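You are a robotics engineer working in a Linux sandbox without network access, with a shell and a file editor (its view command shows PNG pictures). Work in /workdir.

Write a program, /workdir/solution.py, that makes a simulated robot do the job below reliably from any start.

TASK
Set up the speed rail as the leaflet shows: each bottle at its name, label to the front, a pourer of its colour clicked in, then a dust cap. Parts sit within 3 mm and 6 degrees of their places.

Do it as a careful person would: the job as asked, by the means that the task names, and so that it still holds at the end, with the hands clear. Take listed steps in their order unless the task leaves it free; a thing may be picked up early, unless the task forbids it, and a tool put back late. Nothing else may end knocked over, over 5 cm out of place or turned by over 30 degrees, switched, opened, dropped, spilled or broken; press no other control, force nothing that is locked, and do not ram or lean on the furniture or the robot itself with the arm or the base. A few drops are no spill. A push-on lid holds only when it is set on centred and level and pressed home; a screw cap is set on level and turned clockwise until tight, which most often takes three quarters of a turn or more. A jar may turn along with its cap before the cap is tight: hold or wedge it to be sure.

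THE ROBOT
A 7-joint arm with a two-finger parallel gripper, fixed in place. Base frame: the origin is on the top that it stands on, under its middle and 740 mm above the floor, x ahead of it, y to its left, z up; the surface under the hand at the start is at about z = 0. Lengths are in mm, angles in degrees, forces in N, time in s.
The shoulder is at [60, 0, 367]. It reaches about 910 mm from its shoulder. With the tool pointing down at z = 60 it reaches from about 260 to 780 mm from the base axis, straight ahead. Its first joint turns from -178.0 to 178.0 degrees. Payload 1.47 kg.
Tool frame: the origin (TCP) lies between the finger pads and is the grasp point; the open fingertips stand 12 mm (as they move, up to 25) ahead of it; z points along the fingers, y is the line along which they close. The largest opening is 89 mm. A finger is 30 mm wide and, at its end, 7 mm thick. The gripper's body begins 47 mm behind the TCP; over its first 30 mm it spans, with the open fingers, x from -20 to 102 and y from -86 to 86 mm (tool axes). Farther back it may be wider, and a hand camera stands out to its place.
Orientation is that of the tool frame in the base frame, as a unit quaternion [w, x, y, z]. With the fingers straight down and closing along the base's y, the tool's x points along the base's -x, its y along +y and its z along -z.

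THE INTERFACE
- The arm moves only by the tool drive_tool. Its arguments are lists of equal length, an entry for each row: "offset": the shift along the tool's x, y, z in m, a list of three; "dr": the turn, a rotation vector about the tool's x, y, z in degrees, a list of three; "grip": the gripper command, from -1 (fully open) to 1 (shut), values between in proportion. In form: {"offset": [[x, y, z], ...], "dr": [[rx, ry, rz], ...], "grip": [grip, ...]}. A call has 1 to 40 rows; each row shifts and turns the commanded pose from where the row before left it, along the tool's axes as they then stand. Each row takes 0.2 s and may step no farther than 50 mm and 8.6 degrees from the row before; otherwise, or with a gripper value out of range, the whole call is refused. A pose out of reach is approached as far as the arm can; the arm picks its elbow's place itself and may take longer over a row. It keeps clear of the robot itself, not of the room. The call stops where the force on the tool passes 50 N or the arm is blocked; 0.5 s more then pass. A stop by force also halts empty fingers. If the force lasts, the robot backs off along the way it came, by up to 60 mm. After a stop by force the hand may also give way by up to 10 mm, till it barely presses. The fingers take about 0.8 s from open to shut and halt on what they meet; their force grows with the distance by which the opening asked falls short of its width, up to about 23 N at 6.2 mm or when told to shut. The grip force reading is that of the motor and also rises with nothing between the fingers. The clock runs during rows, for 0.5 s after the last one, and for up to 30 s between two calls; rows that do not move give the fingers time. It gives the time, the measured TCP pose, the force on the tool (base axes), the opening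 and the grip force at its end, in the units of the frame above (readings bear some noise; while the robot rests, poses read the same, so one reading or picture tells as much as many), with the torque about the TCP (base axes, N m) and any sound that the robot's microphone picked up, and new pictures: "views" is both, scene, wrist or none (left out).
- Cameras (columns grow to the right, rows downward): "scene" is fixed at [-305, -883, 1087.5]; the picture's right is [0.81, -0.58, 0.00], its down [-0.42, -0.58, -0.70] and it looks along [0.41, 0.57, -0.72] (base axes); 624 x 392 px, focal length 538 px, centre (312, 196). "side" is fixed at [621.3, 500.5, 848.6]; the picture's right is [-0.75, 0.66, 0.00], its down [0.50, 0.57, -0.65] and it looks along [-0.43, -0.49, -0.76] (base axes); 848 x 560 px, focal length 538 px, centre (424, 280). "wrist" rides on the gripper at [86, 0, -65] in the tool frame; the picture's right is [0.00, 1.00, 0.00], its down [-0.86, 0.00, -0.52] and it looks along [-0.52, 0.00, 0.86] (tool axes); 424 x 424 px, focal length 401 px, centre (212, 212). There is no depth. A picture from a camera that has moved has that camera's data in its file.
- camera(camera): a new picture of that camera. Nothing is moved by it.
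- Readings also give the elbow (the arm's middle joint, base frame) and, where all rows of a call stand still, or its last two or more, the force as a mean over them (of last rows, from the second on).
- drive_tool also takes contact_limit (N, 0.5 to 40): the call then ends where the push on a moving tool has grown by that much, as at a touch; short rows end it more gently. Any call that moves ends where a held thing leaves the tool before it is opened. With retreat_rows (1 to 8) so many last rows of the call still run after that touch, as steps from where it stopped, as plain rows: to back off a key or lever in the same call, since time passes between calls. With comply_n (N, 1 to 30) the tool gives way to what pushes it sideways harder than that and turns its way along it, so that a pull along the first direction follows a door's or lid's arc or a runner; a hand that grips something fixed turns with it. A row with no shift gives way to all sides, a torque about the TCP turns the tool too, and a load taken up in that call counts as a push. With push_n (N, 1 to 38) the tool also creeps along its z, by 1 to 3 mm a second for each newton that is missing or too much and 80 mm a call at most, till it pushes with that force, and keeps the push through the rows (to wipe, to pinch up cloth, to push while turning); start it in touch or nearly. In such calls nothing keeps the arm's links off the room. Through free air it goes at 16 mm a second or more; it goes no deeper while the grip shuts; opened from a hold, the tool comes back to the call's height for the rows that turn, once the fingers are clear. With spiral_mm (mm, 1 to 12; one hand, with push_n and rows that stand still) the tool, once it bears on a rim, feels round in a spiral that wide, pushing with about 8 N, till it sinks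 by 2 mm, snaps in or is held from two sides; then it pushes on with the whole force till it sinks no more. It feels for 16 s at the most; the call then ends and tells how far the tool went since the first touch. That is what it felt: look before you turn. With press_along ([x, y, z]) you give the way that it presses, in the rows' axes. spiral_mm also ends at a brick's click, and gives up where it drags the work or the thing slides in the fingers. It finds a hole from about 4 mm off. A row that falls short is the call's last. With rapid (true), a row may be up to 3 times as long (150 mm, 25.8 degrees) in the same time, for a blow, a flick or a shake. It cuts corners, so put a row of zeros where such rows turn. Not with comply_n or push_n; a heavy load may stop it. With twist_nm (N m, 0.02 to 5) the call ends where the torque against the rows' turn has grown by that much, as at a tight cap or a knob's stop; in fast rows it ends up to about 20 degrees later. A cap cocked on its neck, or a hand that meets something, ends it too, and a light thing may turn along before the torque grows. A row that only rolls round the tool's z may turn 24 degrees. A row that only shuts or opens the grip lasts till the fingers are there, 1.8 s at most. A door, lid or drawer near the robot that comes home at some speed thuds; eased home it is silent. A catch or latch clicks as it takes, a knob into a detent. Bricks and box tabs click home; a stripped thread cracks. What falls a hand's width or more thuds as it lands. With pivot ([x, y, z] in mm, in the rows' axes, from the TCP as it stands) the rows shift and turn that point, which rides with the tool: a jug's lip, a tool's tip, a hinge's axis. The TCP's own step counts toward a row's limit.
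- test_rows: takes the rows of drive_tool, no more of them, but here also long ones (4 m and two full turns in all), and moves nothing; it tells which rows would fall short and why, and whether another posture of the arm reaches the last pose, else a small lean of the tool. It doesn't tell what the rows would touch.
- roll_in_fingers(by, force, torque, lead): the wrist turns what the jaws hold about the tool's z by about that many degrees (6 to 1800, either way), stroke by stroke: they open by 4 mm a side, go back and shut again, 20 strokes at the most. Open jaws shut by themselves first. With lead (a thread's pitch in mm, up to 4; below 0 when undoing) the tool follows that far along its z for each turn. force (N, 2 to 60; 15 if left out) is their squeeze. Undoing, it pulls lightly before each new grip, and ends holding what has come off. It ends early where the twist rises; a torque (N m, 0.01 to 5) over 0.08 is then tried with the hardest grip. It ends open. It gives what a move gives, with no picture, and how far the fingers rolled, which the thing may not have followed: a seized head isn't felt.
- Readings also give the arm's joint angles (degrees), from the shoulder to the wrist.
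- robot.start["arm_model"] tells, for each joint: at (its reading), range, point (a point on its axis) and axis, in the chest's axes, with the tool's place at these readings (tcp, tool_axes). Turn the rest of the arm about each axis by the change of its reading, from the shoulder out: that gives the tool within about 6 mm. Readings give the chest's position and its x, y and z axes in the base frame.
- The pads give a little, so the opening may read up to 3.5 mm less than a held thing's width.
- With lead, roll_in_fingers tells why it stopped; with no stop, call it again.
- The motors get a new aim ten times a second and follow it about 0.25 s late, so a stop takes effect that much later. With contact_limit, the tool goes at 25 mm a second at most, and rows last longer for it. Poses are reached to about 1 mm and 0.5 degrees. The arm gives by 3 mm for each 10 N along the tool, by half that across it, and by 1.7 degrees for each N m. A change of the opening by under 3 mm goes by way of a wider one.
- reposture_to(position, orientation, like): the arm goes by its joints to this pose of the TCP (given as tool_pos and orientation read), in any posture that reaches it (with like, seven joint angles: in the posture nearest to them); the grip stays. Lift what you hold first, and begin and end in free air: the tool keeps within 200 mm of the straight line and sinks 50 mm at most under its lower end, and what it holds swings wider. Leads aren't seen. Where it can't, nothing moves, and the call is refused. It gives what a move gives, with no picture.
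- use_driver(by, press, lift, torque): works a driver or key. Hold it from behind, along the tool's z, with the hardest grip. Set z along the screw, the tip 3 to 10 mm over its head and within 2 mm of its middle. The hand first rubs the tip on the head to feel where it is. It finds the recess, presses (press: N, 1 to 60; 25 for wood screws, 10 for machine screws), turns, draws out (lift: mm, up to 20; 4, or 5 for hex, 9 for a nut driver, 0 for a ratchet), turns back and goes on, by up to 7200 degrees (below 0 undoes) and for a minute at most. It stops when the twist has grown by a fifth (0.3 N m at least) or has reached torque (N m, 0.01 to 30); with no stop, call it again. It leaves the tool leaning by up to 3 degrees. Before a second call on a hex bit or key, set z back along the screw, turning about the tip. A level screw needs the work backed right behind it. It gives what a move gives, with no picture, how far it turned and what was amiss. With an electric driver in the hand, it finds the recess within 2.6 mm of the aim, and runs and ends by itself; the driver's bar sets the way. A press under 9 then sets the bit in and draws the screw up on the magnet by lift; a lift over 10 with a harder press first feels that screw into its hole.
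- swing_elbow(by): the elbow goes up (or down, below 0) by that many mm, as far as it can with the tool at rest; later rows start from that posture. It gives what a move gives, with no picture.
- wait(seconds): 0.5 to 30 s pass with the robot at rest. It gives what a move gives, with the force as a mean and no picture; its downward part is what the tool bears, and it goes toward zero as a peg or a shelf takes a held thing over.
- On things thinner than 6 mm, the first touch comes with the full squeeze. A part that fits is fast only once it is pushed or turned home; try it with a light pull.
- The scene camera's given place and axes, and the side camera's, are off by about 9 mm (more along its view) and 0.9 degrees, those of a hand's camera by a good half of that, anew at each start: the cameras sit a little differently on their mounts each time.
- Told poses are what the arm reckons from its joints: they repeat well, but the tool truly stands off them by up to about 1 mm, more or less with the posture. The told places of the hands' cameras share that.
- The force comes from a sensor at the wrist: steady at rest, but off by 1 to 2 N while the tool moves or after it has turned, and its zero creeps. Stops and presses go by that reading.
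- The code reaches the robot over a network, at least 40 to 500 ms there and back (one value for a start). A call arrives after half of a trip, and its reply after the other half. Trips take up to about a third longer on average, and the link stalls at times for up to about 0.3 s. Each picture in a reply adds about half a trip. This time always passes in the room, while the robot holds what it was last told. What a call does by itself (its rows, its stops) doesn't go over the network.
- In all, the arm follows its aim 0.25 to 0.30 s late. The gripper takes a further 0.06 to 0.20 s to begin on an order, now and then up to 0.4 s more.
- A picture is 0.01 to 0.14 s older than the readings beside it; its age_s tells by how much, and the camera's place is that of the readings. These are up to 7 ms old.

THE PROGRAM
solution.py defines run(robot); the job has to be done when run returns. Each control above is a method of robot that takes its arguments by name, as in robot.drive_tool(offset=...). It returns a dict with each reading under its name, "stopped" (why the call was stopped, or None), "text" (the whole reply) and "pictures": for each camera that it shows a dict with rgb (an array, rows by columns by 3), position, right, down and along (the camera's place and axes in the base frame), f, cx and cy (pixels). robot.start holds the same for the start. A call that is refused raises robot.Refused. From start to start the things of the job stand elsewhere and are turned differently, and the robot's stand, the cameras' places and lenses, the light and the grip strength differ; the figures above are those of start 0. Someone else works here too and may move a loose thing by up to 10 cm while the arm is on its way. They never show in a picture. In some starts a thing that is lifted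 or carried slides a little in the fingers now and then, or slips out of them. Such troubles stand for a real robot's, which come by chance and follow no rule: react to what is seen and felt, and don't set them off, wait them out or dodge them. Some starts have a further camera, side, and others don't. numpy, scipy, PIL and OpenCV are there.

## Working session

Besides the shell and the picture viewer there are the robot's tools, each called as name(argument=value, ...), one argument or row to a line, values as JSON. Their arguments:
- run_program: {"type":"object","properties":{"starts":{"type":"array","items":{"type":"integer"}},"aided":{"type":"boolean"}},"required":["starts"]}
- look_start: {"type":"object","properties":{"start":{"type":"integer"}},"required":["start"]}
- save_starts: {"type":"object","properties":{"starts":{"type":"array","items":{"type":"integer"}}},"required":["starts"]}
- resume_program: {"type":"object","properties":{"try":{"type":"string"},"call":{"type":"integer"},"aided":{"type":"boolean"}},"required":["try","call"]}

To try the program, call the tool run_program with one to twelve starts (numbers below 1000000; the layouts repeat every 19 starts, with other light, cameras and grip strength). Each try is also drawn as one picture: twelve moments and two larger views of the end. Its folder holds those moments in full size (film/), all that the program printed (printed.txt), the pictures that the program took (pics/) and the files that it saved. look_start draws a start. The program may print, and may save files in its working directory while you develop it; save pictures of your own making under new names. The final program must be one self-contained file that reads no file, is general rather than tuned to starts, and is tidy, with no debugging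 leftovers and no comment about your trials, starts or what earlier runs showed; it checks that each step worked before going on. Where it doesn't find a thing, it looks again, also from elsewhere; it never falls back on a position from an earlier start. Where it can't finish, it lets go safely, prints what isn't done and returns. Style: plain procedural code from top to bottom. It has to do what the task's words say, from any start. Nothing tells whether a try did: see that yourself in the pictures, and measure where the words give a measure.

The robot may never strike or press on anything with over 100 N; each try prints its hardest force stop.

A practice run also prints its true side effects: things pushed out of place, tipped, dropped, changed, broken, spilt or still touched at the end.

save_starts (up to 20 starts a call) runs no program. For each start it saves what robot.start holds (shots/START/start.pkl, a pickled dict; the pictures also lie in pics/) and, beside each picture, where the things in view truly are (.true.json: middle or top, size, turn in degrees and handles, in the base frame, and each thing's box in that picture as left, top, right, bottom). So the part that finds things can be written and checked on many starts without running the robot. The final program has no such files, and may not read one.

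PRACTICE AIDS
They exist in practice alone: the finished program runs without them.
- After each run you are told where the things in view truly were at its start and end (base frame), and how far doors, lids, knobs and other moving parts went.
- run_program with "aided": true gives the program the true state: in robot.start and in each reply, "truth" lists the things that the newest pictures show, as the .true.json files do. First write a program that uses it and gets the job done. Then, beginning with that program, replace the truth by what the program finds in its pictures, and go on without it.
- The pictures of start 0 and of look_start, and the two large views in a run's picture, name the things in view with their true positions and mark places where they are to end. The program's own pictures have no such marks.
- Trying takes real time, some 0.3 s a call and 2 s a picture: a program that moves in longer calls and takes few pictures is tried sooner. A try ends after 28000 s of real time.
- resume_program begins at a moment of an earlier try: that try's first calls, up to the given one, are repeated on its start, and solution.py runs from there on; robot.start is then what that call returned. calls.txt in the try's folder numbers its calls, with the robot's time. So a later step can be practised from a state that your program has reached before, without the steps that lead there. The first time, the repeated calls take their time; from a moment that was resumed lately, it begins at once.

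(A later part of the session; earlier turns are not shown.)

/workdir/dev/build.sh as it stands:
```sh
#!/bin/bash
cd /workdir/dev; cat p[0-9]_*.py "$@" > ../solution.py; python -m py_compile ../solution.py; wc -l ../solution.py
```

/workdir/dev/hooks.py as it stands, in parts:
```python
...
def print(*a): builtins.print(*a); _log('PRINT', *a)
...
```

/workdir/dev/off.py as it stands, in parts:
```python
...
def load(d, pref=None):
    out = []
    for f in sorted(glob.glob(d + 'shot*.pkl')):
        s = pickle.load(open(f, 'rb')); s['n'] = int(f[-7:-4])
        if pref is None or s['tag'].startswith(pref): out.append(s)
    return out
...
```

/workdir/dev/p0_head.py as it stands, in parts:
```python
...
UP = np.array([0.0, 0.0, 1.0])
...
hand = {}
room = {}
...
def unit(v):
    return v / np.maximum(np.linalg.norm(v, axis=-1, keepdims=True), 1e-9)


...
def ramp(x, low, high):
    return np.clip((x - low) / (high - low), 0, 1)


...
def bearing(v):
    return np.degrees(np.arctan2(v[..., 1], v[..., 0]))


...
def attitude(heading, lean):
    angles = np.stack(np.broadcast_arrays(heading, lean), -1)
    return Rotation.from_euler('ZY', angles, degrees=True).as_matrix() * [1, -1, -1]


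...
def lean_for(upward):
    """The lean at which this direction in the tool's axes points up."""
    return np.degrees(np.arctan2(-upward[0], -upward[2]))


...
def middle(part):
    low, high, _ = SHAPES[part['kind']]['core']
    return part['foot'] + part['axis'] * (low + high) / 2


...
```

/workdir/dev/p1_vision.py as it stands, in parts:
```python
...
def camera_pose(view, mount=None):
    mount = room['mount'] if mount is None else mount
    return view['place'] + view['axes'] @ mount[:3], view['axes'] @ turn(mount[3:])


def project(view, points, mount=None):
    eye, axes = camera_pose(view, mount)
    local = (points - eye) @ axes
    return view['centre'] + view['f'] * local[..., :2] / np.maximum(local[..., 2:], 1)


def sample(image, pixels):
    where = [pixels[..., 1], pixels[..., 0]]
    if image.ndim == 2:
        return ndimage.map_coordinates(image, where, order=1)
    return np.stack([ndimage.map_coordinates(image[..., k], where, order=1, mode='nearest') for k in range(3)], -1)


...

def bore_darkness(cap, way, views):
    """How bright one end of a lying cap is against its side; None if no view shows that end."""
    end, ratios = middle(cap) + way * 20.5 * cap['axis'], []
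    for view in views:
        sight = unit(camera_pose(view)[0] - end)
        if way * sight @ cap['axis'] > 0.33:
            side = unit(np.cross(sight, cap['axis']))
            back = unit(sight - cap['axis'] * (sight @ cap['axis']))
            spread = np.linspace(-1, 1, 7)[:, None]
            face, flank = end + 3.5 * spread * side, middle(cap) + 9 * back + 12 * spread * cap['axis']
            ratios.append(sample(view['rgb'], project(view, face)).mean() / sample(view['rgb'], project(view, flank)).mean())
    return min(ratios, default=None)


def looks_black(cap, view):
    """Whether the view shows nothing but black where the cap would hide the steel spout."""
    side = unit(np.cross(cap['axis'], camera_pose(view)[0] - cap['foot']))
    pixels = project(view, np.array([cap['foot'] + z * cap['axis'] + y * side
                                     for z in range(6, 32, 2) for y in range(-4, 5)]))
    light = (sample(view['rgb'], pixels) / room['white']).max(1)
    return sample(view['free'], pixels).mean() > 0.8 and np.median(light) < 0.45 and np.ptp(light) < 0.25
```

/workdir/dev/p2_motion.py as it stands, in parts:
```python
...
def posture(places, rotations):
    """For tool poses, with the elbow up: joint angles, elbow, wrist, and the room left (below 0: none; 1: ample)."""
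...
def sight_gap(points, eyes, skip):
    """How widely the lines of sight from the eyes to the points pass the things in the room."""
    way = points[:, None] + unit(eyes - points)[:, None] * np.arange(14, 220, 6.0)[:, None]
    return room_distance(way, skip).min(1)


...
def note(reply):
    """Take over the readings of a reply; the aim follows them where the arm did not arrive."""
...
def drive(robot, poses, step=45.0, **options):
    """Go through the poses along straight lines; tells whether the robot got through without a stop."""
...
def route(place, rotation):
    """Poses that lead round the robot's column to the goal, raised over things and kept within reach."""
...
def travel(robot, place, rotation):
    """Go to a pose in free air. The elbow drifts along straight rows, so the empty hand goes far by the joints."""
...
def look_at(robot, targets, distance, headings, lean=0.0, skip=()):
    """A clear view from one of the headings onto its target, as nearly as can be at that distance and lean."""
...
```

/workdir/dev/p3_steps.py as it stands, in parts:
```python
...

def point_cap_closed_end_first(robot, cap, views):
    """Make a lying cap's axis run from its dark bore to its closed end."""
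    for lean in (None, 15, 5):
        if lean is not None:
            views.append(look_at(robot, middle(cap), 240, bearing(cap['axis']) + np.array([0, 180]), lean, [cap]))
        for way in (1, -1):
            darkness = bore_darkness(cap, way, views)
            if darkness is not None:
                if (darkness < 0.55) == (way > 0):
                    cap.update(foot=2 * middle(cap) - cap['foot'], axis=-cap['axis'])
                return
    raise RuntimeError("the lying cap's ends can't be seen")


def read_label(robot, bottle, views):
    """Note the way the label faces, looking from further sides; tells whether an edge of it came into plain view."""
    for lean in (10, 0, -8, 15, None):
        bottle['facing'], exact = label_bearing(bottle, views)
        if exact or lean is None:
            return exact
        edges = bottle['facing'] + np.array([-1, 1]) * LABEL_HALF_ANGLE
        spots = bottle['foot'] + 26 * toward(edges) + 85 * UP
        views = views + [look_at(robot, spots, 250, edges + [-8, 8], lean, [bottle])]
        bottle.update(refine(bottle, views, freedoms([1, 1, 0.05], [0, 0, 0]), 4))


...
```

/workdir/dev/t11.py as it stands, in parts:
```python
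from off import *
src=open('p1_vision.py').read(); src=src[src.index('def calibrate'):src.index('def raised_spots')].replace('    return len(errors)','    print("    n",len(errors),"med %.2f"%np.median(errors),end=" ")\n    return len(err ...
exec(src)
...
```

View /workdir/tmp/m.png

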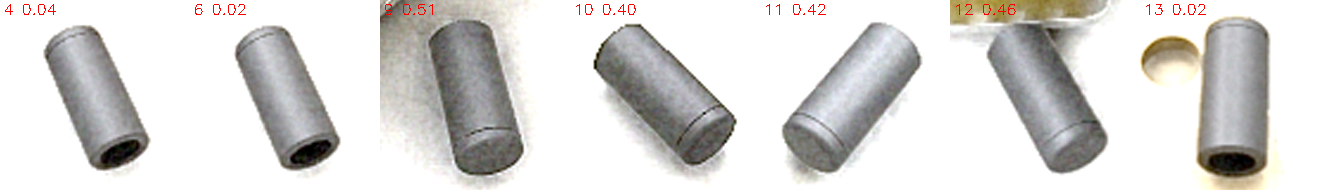

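```bash
cd /workdir/dev; python - <<'E'
s=open('p3_steps.py').read()
a=s.index('def point_cap'); b=s.index('def read_label')
s=s[:a]+'''def point_cap_closed_end_first(robot, cap, views):
    """Make a lying cap's axis run from its dark bore to its closed end."""
    for lean in (15, 8, 22, None):
        ahead, behind = [bore_darkness(cap, way, views) for way in (1, -1)]
        if abs(ahead - behind) > 0.6 or (lean is None and ahead != behind):
            if ahead > behind:
                cap.update(foot=2 * middle(cap) - cap['foot'], axis=-cap['axis'])
            return
        ways = np.array([way for way, seen in ((1, ahead), (-1, behind)) if not seen] or [1, -1])[:, None]
        if lean is not None:
            ends = middle(cap) + 20 * ways * cap['axis']
            views.append(look_at(robot, ends, 240, bearing(ways * cap['axis']), lean, [cap]))
    raise RuntimeError("the lying cap's ends can't be seen")


'''+s[b:]
open('p3_steps.py','w').write(s)
s=open('p1_vision.py').read()
a=s.index('def bore_darkness'); b=s.index('def looks_black')
s=s[:a]+'''def bore_darkness(cap, way, views):
    """How much one end of a cap looks like its bore, from -1 to 1; 0 if no view shows that end."""
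    end, votes = middle(cap) + way * 20.5 * cap['axis'], []
    spread = np.linspace(-1, 1, 7)[:, None]
    for view in views:
        eye = camera_pose(view)[0]
        sight = unit(eye - end)
        if way * sight @ cap['axis'] > 0.33 and sight_gap(end[None], eye, [cap])[0] > 0:
            side = unit(np.cross(sight, cap['axis']))
            flank = middle(cap) + 9 * np.cross(cap['axis'], side) + 12 * spread * cap['axis']
            face, flank = [sample(view['rgb'], project(view, spots)).mean() for spots in (end + 3 * spread * side, flank)]
            votes.append(2 * ramp(face / (flank + 0.1), 0.33, 0.1) - 1)
    return np.mean(votes) if votes else 0.0


'''+s[b:]
open('p1_vision.py','w').write(s)
E
cat > arm.py <<'E'
from off import *
M=pickle.load(open(sorted(glob.glob('/workdir/shots/*/start.pkl'))[0],'rb'))['arm_model']
M={k:np.array(v,float) for k,v in M.items()}
def fk(q):
    R=np.eye(3); t=np.array([0,0,367.1]); ax=[];pt=[]
    for a,p,d in zip(unit(M['axis']),M['point'],q-M['at']):
        ax.append(R@a); pt.append(R@p+t); r=cv2.Rodrigues(a*np.radians(d))[0]; t=t+R@(p-r@p); R=R@r
    P=R@M['tcp']+t; ax=np.array(ax)
    return P,R@M['tool_axes'].T,np.vstack([np.cross(ax,P-np.array(pt)).T/1000,ax.T])
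def follow(q,poses,W=np.ones(7),sub=2):
    q=np.array(q,float); Q=[]; p0,r0,_=fk(q)
    for p1,r1 in poses:
        sp=cv2.Rodrigues(r1@r0.T)[0].ravel(); n=sub*(int(max(np.linalg.norm(p1-p0)/45,np.linalg.norm(sp)/0.146))+1)
        for k in range(1,n+1):
            p=p0+(p1-p0)*k/n; r=cv2.Rodrigues(sp*k/n)[0]@r0
            for it in range(2):
                P,R,J=fk(q); e=np.append((p-P)/1000,cv2.Rodrigues(r@R.T)[0].ravel())
                q+=np.degrees(W*(J.T@np.linalg.solve(J*W@J.T+1e-6*np.eye(6),e)))
            Q.append(q.copy())
        p0,r0=p1,r1
    return np.array(Q)
def transfers(pat):
    for d in sorted(glob.glob('/workdir/runs/%s*/'%pat)):
        sh=load(d)
        for a,b in zip(sh,sh[1:]):
            if a['tag']=='pick_up' and b['tag']=='hover' and b['call']-a['call']<=7 and abs(lean_for(b['R'][2]))<30:
                for x in (a,b): x.pop('pic',0)
                yield d,a,b
def sim(a,b,q=None,W=np.ones(7)):
    room.update(b['room']); q=a['q'] if q is None else q
    hand.update(aim=(a['p'],a['R']),pose=(a['p'],a['R']),joints=q,load=b['load'],width=b['w'])
    return follow(q,route(b['p']+25*UP,b['R'])+[(b['p'],b['R'])],W)
if __name__=='__main__':
    T=list(transfers('01[34]')); pickle.dump(T,open('/workdir/tmp/T.pkl','wb')); E=[]
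    for d,a,b in T:
        q=sim(a,b)[-1]; nat=posture(b['p'][None],b['R'][None])[0][0]; E.append([np.abs(q-b['q']).max(),np.abs(nat-b['q']).max()])
        if E[-1][1]>75: print(d[-8:],a['n'],a['q'].round(),b['q'].round(),q.round())
    E=np.array(E); print(len(E),np.percentile(E,[50,90,99,100],axis=0))
E
time python arm.py
```

```text
start48/ 37 [-81. -43.  29. 170.   6.  61. -57.] [-56. -94.  68. 151.  65. 121. -22.] [-49. -79.  68. 153.  61. 107. -15.]
start44/ 32 [-92. -43.  28. 169.   8.  65. -44.] [-59. -94.  64. 160.  62. 120. -13.] [-55. -88.  64. 161.  61. 114. -10.]
218 [[ 0.63 20.92]
 [ 2.11 51.45]
 [15.81 73.56]
 [30.67 86.08]]
real	0m9.462s
user	0m8.940s
sys	0m0.513s
```

```bash
cd /workdir/dev; cat > e4.py <<'E'

def run(robot):
    hand.clear(); hand.update(grip=-1.0, load=None, heard='')
    room.update(mount=np.zeros(6), rail=None, leaflet=None, loose=[], seated={}, blocked=[], stale=False)
    note(robot.start)
    def nat(): return posture(hand['pose'][0][None], hand['pose'][1][None])[0][0].round().astype(int)
    for a, ha, b, hb in (([97, -179, 250.], -34, [229, 103, 250.], -29), ([224, -505, 250.], -96, [245, 81, 250.], 2), ([316, 340, 250.], 66, [259, -279, 250.], 2)):
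        travel(robot, np.array(a), attitude(ha, 18))
        P = route(np.array(b), attitude(hb, 18)); n = len(P)
        for k in range(3):
            drive(robot, P[k * n // 3:(k + 1) * n // 3]); q = hand['joints']; p = hand['pose'][0]; t = robot.wait(seconds=0.5)['clock']
            try:
                r = note(robot.swing_elbow(by=200))
                print(q.round().astype(int), hand['joints'].round().astype(int), nat(), (hand['pose'][0] - p).round(1), round(r['clock'] - t, 1), r['stopped'], r['text'][:60] if k == 0 else '')
            except robot.Refused as e: print(q.round(), 'refused', e)
E
./build.sh e4.py
```

```text
1285 ../solution.py
```

resume_program(
  try="014_start44",
  call=1,
)

```text
start 44: the program ran to its end; ended at 53 s after 35 calls; force stops 0; side effects: none; picture: runs/015_start44/film.png
truly, at the start (base frame, mm): speed rail middle [254.0, -2.0, 21.0], turned -77.0 degrees; cola syrup bottle middle [287.0, 280.0, 78.0], turned -76.0 degrees; dust cap middle [203.0, -441.0, 33.0], turned -79.0 degrees; orange syrup bottle middle [97.0, -180.0, 78.0], turned -82.0 degrees; dust cap middle [168.0, 390.0, 33.0], turned -85.0 degrees; berry syrup bottle middle [438.0, 293.0, 78.0], turned -90.0 degrees; dust cap middle [228.0, 395.0, 33.0], turned -85.0 degrees; lime syrup bottle middle [271.0, -280.0, 78.0], turned -63.0 degrees; dust cap middle [261.0, -429.0, 33.0], turned -79.0 degrees; tonic syrup bottle middle [375.0, -279.0, 78.0], turned -117.0 degrees; dust cap middle [320.0, -417.0, 33.0], turned -79.0 degrees; lemon syrup bottle middle [117.0, 275.0, 78.0], turned -103.0 degrees; dust cap middle [288.0, 400.0, 33.0], turned -85.0 degrees; brown pourer middle [192.0, -389.0, 37.0], turned -169.0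 degrees; orange pourer middle [283.0, 453.0, 37.0], turned -175.0 degrees; red pourer middle [163.0, 443.0, 37.0], turned -175.0 degrees
truly, at the end (base frame, mm): speed rail middle [254.0, -2.0, 21.0], turned -77.0 degrees; cola syrup bottle middle [287.0, 280.0, 78.0], turned -76.0 degrees; dust cap middle [203.0, -441.0, 33.0], turned -79.0 degrees; orange syrup bottle middle [97.0, -180.0, 78.0], turned -82.0 degrees; dust cap middle [168.0, 390.0, 33.0], turned -85.0 degrees; berry syrup bottle middle [438.0, 293.0, 78.0], turned -90.0 degrees; dust cap middle [228.0, 395.0, 33.0], turned -85.0 degrees; lime syrup bottle middle [271.0, -280.0, 78.0], turned -63.0 degrees; dust cap middle [261.0, -429.0, 33.0], turned -79.0 degrees; tonic syrup bottle middle [375.0, -279.0, 78.0], turned -117.0 degrees; dust cap middle [320.0, -417.0, 33.0], turned -79.0 degrees; lemon syrup bottle middle [117.0, 275.0, 78.0], turned -103.0 degrees; dust cap middle [288.0, 400.0, 33.0], turned -85.0 degrees; brown pourer middle [192.0, -389.0, 37.0], turned -169.0 degrees; orange pourer middle [283.0, 453.0, 37.0], turned -175.0 degrees; red pourer middle [163.0, 443.0, 37.0], turned -175.0 degrees
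[-21 -40 -20 161 -14  77   3] [-30 -39 -12 161 -10  76  -2] [-42 -38   0 161  -3  75  -9] [-0.7 -0.4 -0.3] 1.1 None clock: 9.1
tool_pos: [190.4, -134.1, 250.9]
orientation: [-0
[-17 -38   0 161   4  74  12] [-18 -38   0 161   4  74  11] [-17 -38   0 161   4  74  11] [-0.3 -0.3 -0.1] 0.9 None 
[  0 -45  17 164  24  75  30] [  8 -43   9 164  19  73  35] [ 17 -43   0 165  14  72  40] [ 0.  -0.2 -0.2] 1.0 None 
[-52   9   9 117   5  70  18] [-52   9   9 117   5  70  18] [-43   9   0 117   6  71  17] [ 0.1 -0.5  0.1] 0.9 None clock: 26.4
tool_pos: [382.4, -272.1, 249.4]
orientation: [-
[-39 -12  27 140  11  68  11] [-39 -12  27 140  11  68  11] [-12 -11   0 140   6  68  16] [ 0.2 -0.2  0.5] 0.9 None 
[-16 -41  33 158  22  78  -4] [  3 -36  15 159  12  74   7] [ 18 -35   0 159   5  73  14] [ 0.6 -0.2  0.1] 1.2 None 
[ 26   5  -6 123  -7  69 -20] [ 26   5  -6 123  -7  69 -20] [ 21   5   0 123  -8  69 -20] [0.1 0.2 0. ] 0.9 None clock: 44.3
tool_pos: [439.5, 118.3, 250.0]
orientation: [0.
[  9  -2 -21 131 -12  66 -29] [  9  -2 -21 131 -12  66 -29] [-13  -2   0 131 -11  66 -30] [0.  0.2 0. ] 0.9 None 
[ -6 -12 -39 139 -22  65 -34] [ -6 -12 -39 139 -23  65 -33] [-46  -9   0 139 -15  63 -40] [0.3 0.2 0.1] 0.9 None
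```

```bash
cd /workdir; cat dev/build.sh; cat dev/p0_head.py; cat dev/p2_motion.py
```

```text
#!/bin/bash
cd /workdir/dev; cat p[0-9]_*.py "$@" > ../solution.py; python -m py_compile ../solution.py; wc -l ../solution.py
"""Set up the speed rail: six bottles, then their pourers, then the dust caps.

Lengths are in mm, angles in degrees, places in the base frame. A part is a dict
with its kind, its colour, the middle of its underside (foot) and its axis. The
hand's attitude is a heading (the way its camera side faces) and a lean (of the
wrist toward that side), so the fingers always close along a level line.
"""
import cv2
import numpy as np
from scipy import ndimage
from scipy.optimize import least_squares
from scipy.spatial.distance import cdist
from scipy.spatial.transform import Rotation

# The leaflet's order, from left to right as seen from the front.
SYRUPS = ['cola', 'orange', 'berry', 'lime', 'tonic', 'lemon']
COLOURS = ['brown', 'orange', 'red', 'green', 'blue', 'yellow']
# Hue, its spread, and the least saturation of a pale and of a plain surface.
HUES = dict(brown=(23, 18, 0.09, 0.24), orange=(22, 12, 0.33, 0.5), red=(-4, 13, 0.24, 0.42),
            green=(115, 40, 0.15, 0.3), blue=(220, 25, 0.2, 0.38), yellow=(50, 12, 0.34, 0.52))
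BROWN_PLASTIC = (4, 26, 0.1, 0.1)

RAIL_SIZE = np.array([444.0, 84.0, 42.0])
WELL_PITCH, WELL_RADIUS = 72.0, 27.5
TRAY_HEIGHT = 12.0
LABEL_HALF_ANGLE = 66.7
LEAFLET_SIZE = (425.0, 305.0)

# Each kind of part is a solid of revolution; heights count from its foot.
#   solid: (height, radius) along the opaque body    flanks: the same at both ends of straight sides
#   rims: its sharp circles                          sole, shank: rims and flanks that show only when it lies
#   core: (from, to, radius) of the coloured piece   balls: spheres that make up its bulk
#   least: the merit that a find needs               seat: the foot's height once it is in place
#   standing: (TCP height, width) of the grasp       lying: (pad height, width, depth under the axis)
#   holds: (pad height, width, turn of the hand) of the grasps that will do to shift it while it lies
SHAPES = {
    'bottle': dict(solid=[(0, 21.5), (4, 24.5), (100, 25), (112, 23.5)], length=156,
                   flanks=[(45, 25.3, 98, 25.8), (133, 12.3, 147, 12.3)],
                   rims=[(112, 23.5), (156, 13.5)], sole=[(0, 21.5)], shank=[(10, 24.8, 40, 25.2)], core=(6, 112, 24),
                   balls=[(18, 27), (46, 27), (74, 27), (102, 27), (130, 15), (146, 15)],
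                   least=0.3, seat=6.0, standing=(159, 26.5), lying=(70, 51, 21),
                   holds=[(70, 51, 0), (48, 51, 0), (88, 51, 0)]),
    'pourer': dict(solid=[(0, 7.5), (19.7, 8), (19.8, 13.5), (30.3, 13.5), (32, 12), (32.1, 5.2), (66, 3)], length=66,
                   flanks=[(21, 13.55, 29, 13.55), (42, 4.6, 53, 3.9), (55, 3.8, 63, 3.3)],
                   rims=[(19.8, 13.6), (30.3, 13.6), (66, 2.1)], sole=[(0.3, 7.5)], shank=[(2, 7.8, 9, 8), (11, 8, 18, 8.2)],
                   core=(20, 31, 13.5), balls=[(8, 9), (26, 15), (43, 6), (53, 5), (62, 5)],
                   least=0.36, seat=142.0, standing=(41, 27.5), lying=(25.5, 27.5, 10),
                   holds=[(25.5, 27.5, 0), (33, 66, 90), (54, 9, 0)]),
    'cap': dict(solid=[(0, 9.2), (39, 9.25), (41, 8)], length=41,
                flanks=[(2, 9.27, 36, 9.27)],
                rims=[(0, 9.15), (39.9, 8.95)], sole=[], shank=[], core=(0, 41, 9.25),
                balls=[(8, 10), (21, 10), (34, 10)],
                least=0.4, seat=174.0, standing=(43, 18.5), lying=(25, 18.5, 7),
                holds=[(20, 18.5, 0), (20.5, 41, 90), (5, 18.5, 0), (36, 18.5, 0)]),
}

UP = np.array([0.0, 0.0, 1.0])
SHOULDER = np.array([60.0, 0.0, 367.0])
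PLATE = np.array([5.0, 43.5, 50.0]), np.eye(3), np.array([135.0, 173.5, 50.0])
POLE = np.array([-95.0, 178.0, 600.0]), np.eye(3), np.array([30.0, 30.0, 500.0])
CRUISE_HEIGHT = 360.0
OPEN, GAPE = 88.8, 16.0
EYE = np.array([86.0, 0.0, -65.0])
GAZE = np.array([-0.517, 0.0, 0.856])

# What is known so far of the robot and of the room.
hand = {}
room = {}


# ---------------------------------------------------------------- geometry

def unit(v):
    return v / np.maximum(np.linalg.norm(v, axis=-1, keepdims=True), 1e-9)


def wrap(angle):
    return (angle + 180) % 360 - 180


def ramp(x, low, high):
    return np.clip((x - low) / (high - low), 0, 1)


def toward(angle):
    a = np.radians(angle)
    return np.stack([np.cos(a), np.sin(a), np.zeros_like(a)], -1)


def bearing(v):
    return np.degrees(np.arctan2(v[..., 1], v[..., 0]))


def span(v):
    """Length of v as seen from above."""
    return np.hypot(v[..., 0], v[..., 1])


def azimuth(p):
    return bearing(p - SHOULDER)


def at_height(p, z):
    return p * np.array([1.0, 1.0, 0.0]) + np.multiply.outer(z, UP)


def polar(angle, radius, z):
    return at_height(SHOULDER + np.expand_dims(radius, -1) * toward(angle), z)


def turn(vector):
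    return Rotation.from_rotvec(vector, degrees=True).as_matrix()


def angle_about(axis, start, end):
    return np.degrees(np.arctan2((np.cross(start, end) * axis).sum(-1), (start * end).sum(-1)))


def attitude(heading, lean):
    angles = np.stack(np.broadcast_arrays(heading, lean), -1)
    return Rotation.from_euler('ZY', angles, degrees=True).as_matrix() * [1, -1, -1]


def heading_of(rotation):
    return bearing(rotation[..., 1]) + 90


def lean_for(upward):
    """The lean at which this direction in the tool's axes points up."""
    return np.degrees(np.arctan2(-upward[0], -upward[2]))


def box_distance(points, box):
    centre, axes, half = box
    beyond = np.abs((points - centre) @ axes) - half
    return np.linalg.norm(np.maximum(beyond, 0), axis=-1) + np.minimum(beyond.max(-1), 0)


def middle(part):
    low, high, _ = SHAPES[part['kind']]['core']
    return part['foot'] + part['axis'] * (low + high) / 2


def tilt(part):
    return np.degrees(np.arccos(np.clip(part['axis'][2], -1, 1)))


def balls_of(part):
    heights, radii = np.array(SHAPES[part['kind']]['balls'], float).T
    return np.column_stack([part['foot'] + heights[:, None] * part['axis'], radii])


def into_tool(part, place, rotation):
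    return dict(part, foot=(part['foot'] - place) @ rotation, axis=part['axis'] @ rotation)


def out_of_tool(part, place, rotation):
    return dict(part, foot=place + rotation @ part['foot'], axis=rotation @ part['axis'])


def wells(rail):
    """Middles of the six wells' mouths for a rail at (x, y, yaw)."""
    return at_height(rail, RAIL_SIZE[2]) + toward(rail[2]) * WELL_PITCH * (np.arange(6)[:, None] - 2.5)


def finger_reach(opening):
    """How far the fingertips stand ahead of the TCP."""
    return 25.3 - 13.3 * (opening / OPEN) ** 3


# ---------------------------------------------------------------- where the arm can go

def posture(places, rotations):
    """For tool poses, with the elbow up: joint angles, elbow, wrist, and the room left (below 0: none; 1: ample)."""
    upper_arm, forearm, crook_length, hand_length = 297.7, 351.2, 76.0, 247.0
    pointing = rotations[:, :, 2]
    heel = places - hand_length * pointing - SHOULDER
    along = toward(bearing(heel))
    for _ in range(6):
        hinge = unit(np.cross(along, pointing))
        crook = np.cross(pointing, hinge)
        wrist = heel - crook_length * crook
        stretch, out = np.linalg.norm(wrist, axis=1), toward(bearing(wrist))
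        spread = (upper_arm ** 2 + stretch ** 2 - forearm ** 2) / (2 * upper_arm * stretch)
        rise = np.arctan2(span(wrist), wrist[:, 2]) - np.arccos(np.clip(spread, -1, 1))
        elbow = upper_arm * (np.sin(rise)[:, None] * out + np.cos(rise)[:, None] * UP)
        slope = np.arctan2(((wrist - elbow) * out).sum(1), (wrist - elbow)[:, 2]) + np.radians(12.75)
        along = np.sin(slope)[:, None] * out + np.cos(slope)[:, None] * UP
    shoulder = np.degrees(rise) - 10.16
    joints = np.column_stack([
        bearing(wrist), shoulder, 0 * rise, np.degrees(slope) - shoulder, angle_about(along, np.cross(UP, out), hinge),
        angle_about(hinge, along, pointing), angle_about(pointing, crook, rotations[:, :, 0])])
    slack = np.min([(stretch - 140) / 40, (645 - stretch) / 40, (joints[:, 5] - 8) / 25, (150 - joints[:, 5]) / 25,
                    (168 - np.abs(joints[:, 6])) / 25, (115 - np.abs(joints[:, 4])) / 35,
                    ((wrist * toward(bearing(heel))).sum(1) - 60) / 60,
                    (span(places + rotations @ EYE - SHOULDER) - 125) / 40, (span(places - SHOULDER) - 110) / 30], 0)
    return joints, elbow + SHOULDER, wrist + SHOULDER, slack


def hand_balls(opening):
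    """Spheres (x, y, z, radius) in the tool's axes: those of the fingertips, and those of the rest of the hand."""
    tip, half = finger_reach(opening), opening / 2
    tips, rest = [], [(86, 0, -68, 24), (68, 0, -92, 14), (48, 0, -115, 14), (-46, 0, -105, 30),
                      (0, 0, -105, 44), (0, 0, -150, 48), (0, 0, -200, 55), (0, 0, -250, 65)]
    for side in (-1, 1):
        tips += [(x, side * (half + 3.5), tip - z, 4) for x in (-12, -4, 4, 12) for z in (3, 12)]
        tips += [(x, side * (half + 8), tip - z, 8) for x in (-9, 9) for z in (24, 36)]
        rest += [(0, side * (half + 15), tip - 52, 16), (0, side * (0.6 * half + 40), -60, 20), (0, side * 22, -72, 26)]
    return np.array(tips, float), np.array(rest, float)


def clearance(places, rotations, opening, skip=(), load=None, floor=None):
    """For tool poses, the least gap between the hand, forearm or load and the things in the room."""
    tips, rest = hand_balls(opening)
    balls = np.concatenate([tips, rest] + ([balls_of(load)] if load else []))
    _, elbow, wrist, _ = posture(places, rotations)
    forearm = wrist[:, None] + (elbow - wrist)[:, None] * np.array([0, 0.2, 0.4])[:, None]
    centres = np.concatenate([places[:, None] + balls[:, :3] @ rotations.transpose(0, 2, 1), forearm], 1)
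    radii = np.append(balls[:, 3], [75, 70, 70])
    gaps = room_distance(centres, skip) - radii
    heights = centres[..., 2] - radii
    return np.minimum(gaps.min(1), heights[:, len(tips):].min(1) if floor is None else heights.min(1) - floor)


def room_distance(points, skip=()):
    """How far points are from the robot's plate, the rail, the leaflet, the unseen space behind it and the parts."""
    boxes = [PLATE, POLE]
    if room['leaflet']:
        centre, axes, _ = room['leaflet']
        behind = turn(UP * bearing(axes[:, 1]))
        boxes += [room['leaflet'], (centre + 230 * behind[:, 0], behind, np.array([100, 420, 900]))]
    if room['rail'] is not None:
        boxes.append((at_height(room['rail'], RAIL_SIZE[2] / 2), turn(UP * room['rail'][2]), RAIL_SIZE / 2))
    gaps = [box_distance(points, box) for box in boxes]
    for part in room['loose'] + list(room['seated'].values()):
        if not any(part is other for other in skip):
            balls = balls_of(part)
            gaps.append((cdist(points.reshape(-1, 3), balls[:, :3]) - balls[:, 3]).min(1).reshape(points.shape[:-1]))
    return np.min(gaps, 0)


def sight_gap(points, eyes, skip):
    """How widely the lines of sight from the eyes to the points pass the things in the room."""
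    way = points[:, None] + unit(eyes - points)[:, None] * np.arange(14, 220, 6.0)[:, None]
    return room_distance(way, skip).min(1)


def pose_costs(places, rotations, opening, skip=(), lifts=(0, 25, 55), margin=0.0):
    """How awkward each tool pose is, with the way straight down to it; infinite where it can't be taken."""
    slack = np.min([posture(places + lift * UP, rotations)[3] for lift in lifts], 0)
    gap = np.min([clearance(places + lift * UP, rotations, opening, skip) for lift in lifts], 0) - margin
    return np.where((slack > 0) & (gap > 0), 3 * ramp(slack, 1, 0) ** 2 + 4 * ramp(gap, 12, 0) ** 2, np.inf)


# ---------------------------------------------------------------- moving

def note(reply):
    """Take over the readings of a reply; the aim follows them where the arm did not arrive."""
    w, x, y, z = reply['orientation']
    place, rotation = np.array(reply['tool_pos'], float), Rotation.from_quat([x, y, z, w]).as_matrix()
    hand.update(pose=(place, rotation), joints=np.array(reply['joint angles']), width=reply['grip_width'])
    hand['heard'] += str(reply.get('heard') or '')
    if reply['stopped'] or 'aim' not in hand or not is_at(*hand['aim'], 2.5):
        hand['aim'] = hand['pose']
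    if hand['load'] and (hand['width'] < 5 or 'left the tool' in (reply['stopped'] or '')):
        kind, hand['load'], room['stale'] = hand['load']['kind'], None, True
        raise RuntimeError(f'the {kind} slipped out of the fingers')
    return reply


def is_at(place, rotation, tolerance):
    turned = Rotation.from_matrix(hand['pose'][1].T @ rotation).magnitude()
    return np.linalg.norm(hand['pose'][0] - place) < tolerance and np.degrees(turned) < tolerance / 2


def drive(robot, poses, step=45.0, **options):
    """Go through the poses along straight lines; tells whether the robot got through without a stop."""
    (place, rotation), rows = hand['aim'], []
    for goal, goal_rotation in poses:
        spin = Rotation.from_matrix(rotation.T @ goal_rotation).as_rotvec(degrees=True)
        count = int(max(np.linalg.norm(goal - place) / step, np.linalg.norm(spin) / 8.4)) + 1
        shift = (goal - place) / count
        for _ in range(count):
            offset = shift @ rotation / 1000
            place, rotation = place + shift, rotation @ turn(spin / count)
            rows.append((offset.tolist(), (spin / count).tolist(), (place, rotation)))
    for first in range(0, len(rows), 40):
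        offsets, spins, aims = zip(*rows[first:first + 40])
        hand['aim'] = aims[-1]
        if note(robot.drive_tool(offset=list(offsets), dr=list(spins), grip=[hand['grip']] * len(aims), **options))['stopped']:
            return False
        if not is_at(*aims[-1], 12):
            return False
    return True


def shift_by(robot, shift, **options):
    return drive(robot, [(hand['aim'][0] + shift, hand['aim'][1])], **options)


def set_opening(robot, opening):
    grip = float(np.clip(1 - 2 * opening / OPEN, -1, 1))
    if grip != hand['grip']:
        hand['grip'] = grip
        shift_by(robot, 0)


def route(place, rotation):
    """Poses that lead round the robot's column to the goal, raised over things and kept within reach."""
    ends = []
    for p, r, roll in (hand['aim'] + (hand['joints'][6],), (place, rotation, posture(place[None], rotation[None])[0][0, 6])):
        ends.append([azimuth(p), span(p - SHOULDER), p[2], wrap(heading_of(r) - azimuth(p) + roll) - roll, lean_for(r[2])])
    change = np.subtract(ends[1], ends[0])
    length = np.linalg.norm([np.radians(change[0]) * max(ends[0][1], ends[1][1]), change[1], change[2]])
    count = int(max(length / (26 if hand['load'] else 40), np.hypot(change[0] + change[3], change[4]) / 8)) + 2
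    angle, radius, height, roll, lean = np.linspace(ends[0], ends[1], count).T
    rotations = attitude(angle + roll, np.minimum(lean, 28) if length > 120 else lean)
    floor = max([70] + [160 for part in room['loose'] if part['kind'] == 'bottle'])
    for _ in range(30):
        places = polar(angle, radius, height)
        cramped = posture(places, rotations)[3] < 0
        low = clearance(places, rotations, hand['width'], load=hand['load'], floor=floor) < 12
        if not (cramped | low).any():
            break
        radius += np.clip(420 - radius, -10, 10) * ndimage.maximum_filter1d(cramped | low & (height > 400), 3)
        height = np.minimum(height + 12 * ndimage.maximum_filter1d(low, 3), 540)
        height = np.minimum(np.maximum.accumulate(height), np.maximum.accumulate(height[::-1])[::-1])
    poses = list(zip(places, rotations))
    return poses[int(np.allclose(places[0], hand['aim'][0])):count - int(np.allclose(places[-1], place))] + [(place, rotation)]


def cross_over(robot, place, rotation):
    """Rise above everything and go by the joints to the plain posture over this pose; tells whether that worked."""
    place = at_height(place, max(place[2], CRUISE_HEIGHT))
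    joints, _, _, slack = posture(place[None], rotation[None])
    if slack[0] < 0:
        return False
    if hand['aim'][0][2] < CRUISE_HEIGHT - 5:
        drive(robot, route(at_height(hand['aim'][0], CRUISE_HEIGHT), hand['aim'][1]))
    if hand['pose'][0][2] < CRUISE_HEIGHT - 30:
        return False
    try:
        reply = robot.reposture_to(position=place.tolist(), like=joints[0].tolist(),
                                   orientation=np.roll(Rotation.from_matrix(rotation).as_quat(), 1).tolist())
    except robot.Refused:
        return False
    hand['aim'] = place, rotation
    return not note(reply)['stopped']


def straighten_arm(robot):
    """Take the plain posture in the middle of the arm's range."""
    angle = np.clip(azimuth(hand['pose'][0]), -80, 80)
    for radius, height in ((390, 440), (450, 520), (330, 560)):
        place, rotation = polar(angle, radius, height), attitude(angle, 15)
        drive(robot, route(place, rotation))
        if cross_over(robot, place, rotation) and not is_twisted():
            return


def is_twisted():
    place, rotation = hand['pose']
    return np.abs(hand['joints'] - posture(place[None], rotation[None])[0][0])[:3].max() > 35


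def travel(robot, place, rotation):
    """Go to a pose in free air. The elbow drifts along straight rows, so the empty hand goes far by the joints."""
    if not hand['load'] and (span(place - hand['pose'][0]) > 160 or is_twisted()):
        if not cross_over(robot, place, rotation) and is_twisted():
            straighten_arm(robot)
    if not (is_at(place, rotation, 2) or drive(robot, route(place, rotation))):
        straighten_arm(robot)
        if not drive(robot, route(place, rotation)):
            raise RuntimeError('the arm did not get to its goal')


def take_view(robot, distance):
    return make_view(robot.camera(camera='wrist')['pictures']['wrist'], *hand['pose'], hand['width'], distance)


def look_at(robot, targets, distance, headings, lean=0.0, skip=()):
    """A clear view from one of the headings onto its target, as nearly as can be at that distance and lean."""
    heading, extra_lean, extra = np.stack(np.meshgrid(
        headings[0] + np.arange(0, 360, 10.0), [0, 12, -10, -20, -30], [0, 60, 140]), -1).reshape(-1, 3).T
    aside = np.abs(wrap(heading[:, None] - headings))
    targets = np.broadcast_to(targets, (len(headings), 3))[aside.argmin(1)]
    rotations = attitude(heading, lean + extra_lean)
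    eyes = targets - rotations @ GAZE * (distance + extra)[:, None]
    places = eyes - rotations @ EYE
    costs = pose_costs(places, rotations, hand['width'], lifts=(0,), margin=15)
    costs += aside.min(1) / 25 + np.abs(extra_lean) / 20 + extra / 70 + 5 * ramp(sight_gap(targets, eyes, skip), 9, -1)
    best = costs.argmin()
    if np.isinf(costs[best]):
        raise RuntimeError('there is no place to look from')
    travel(robot, places[best], rotations[best])
    return take_view(robot, distance + extra[best])
```

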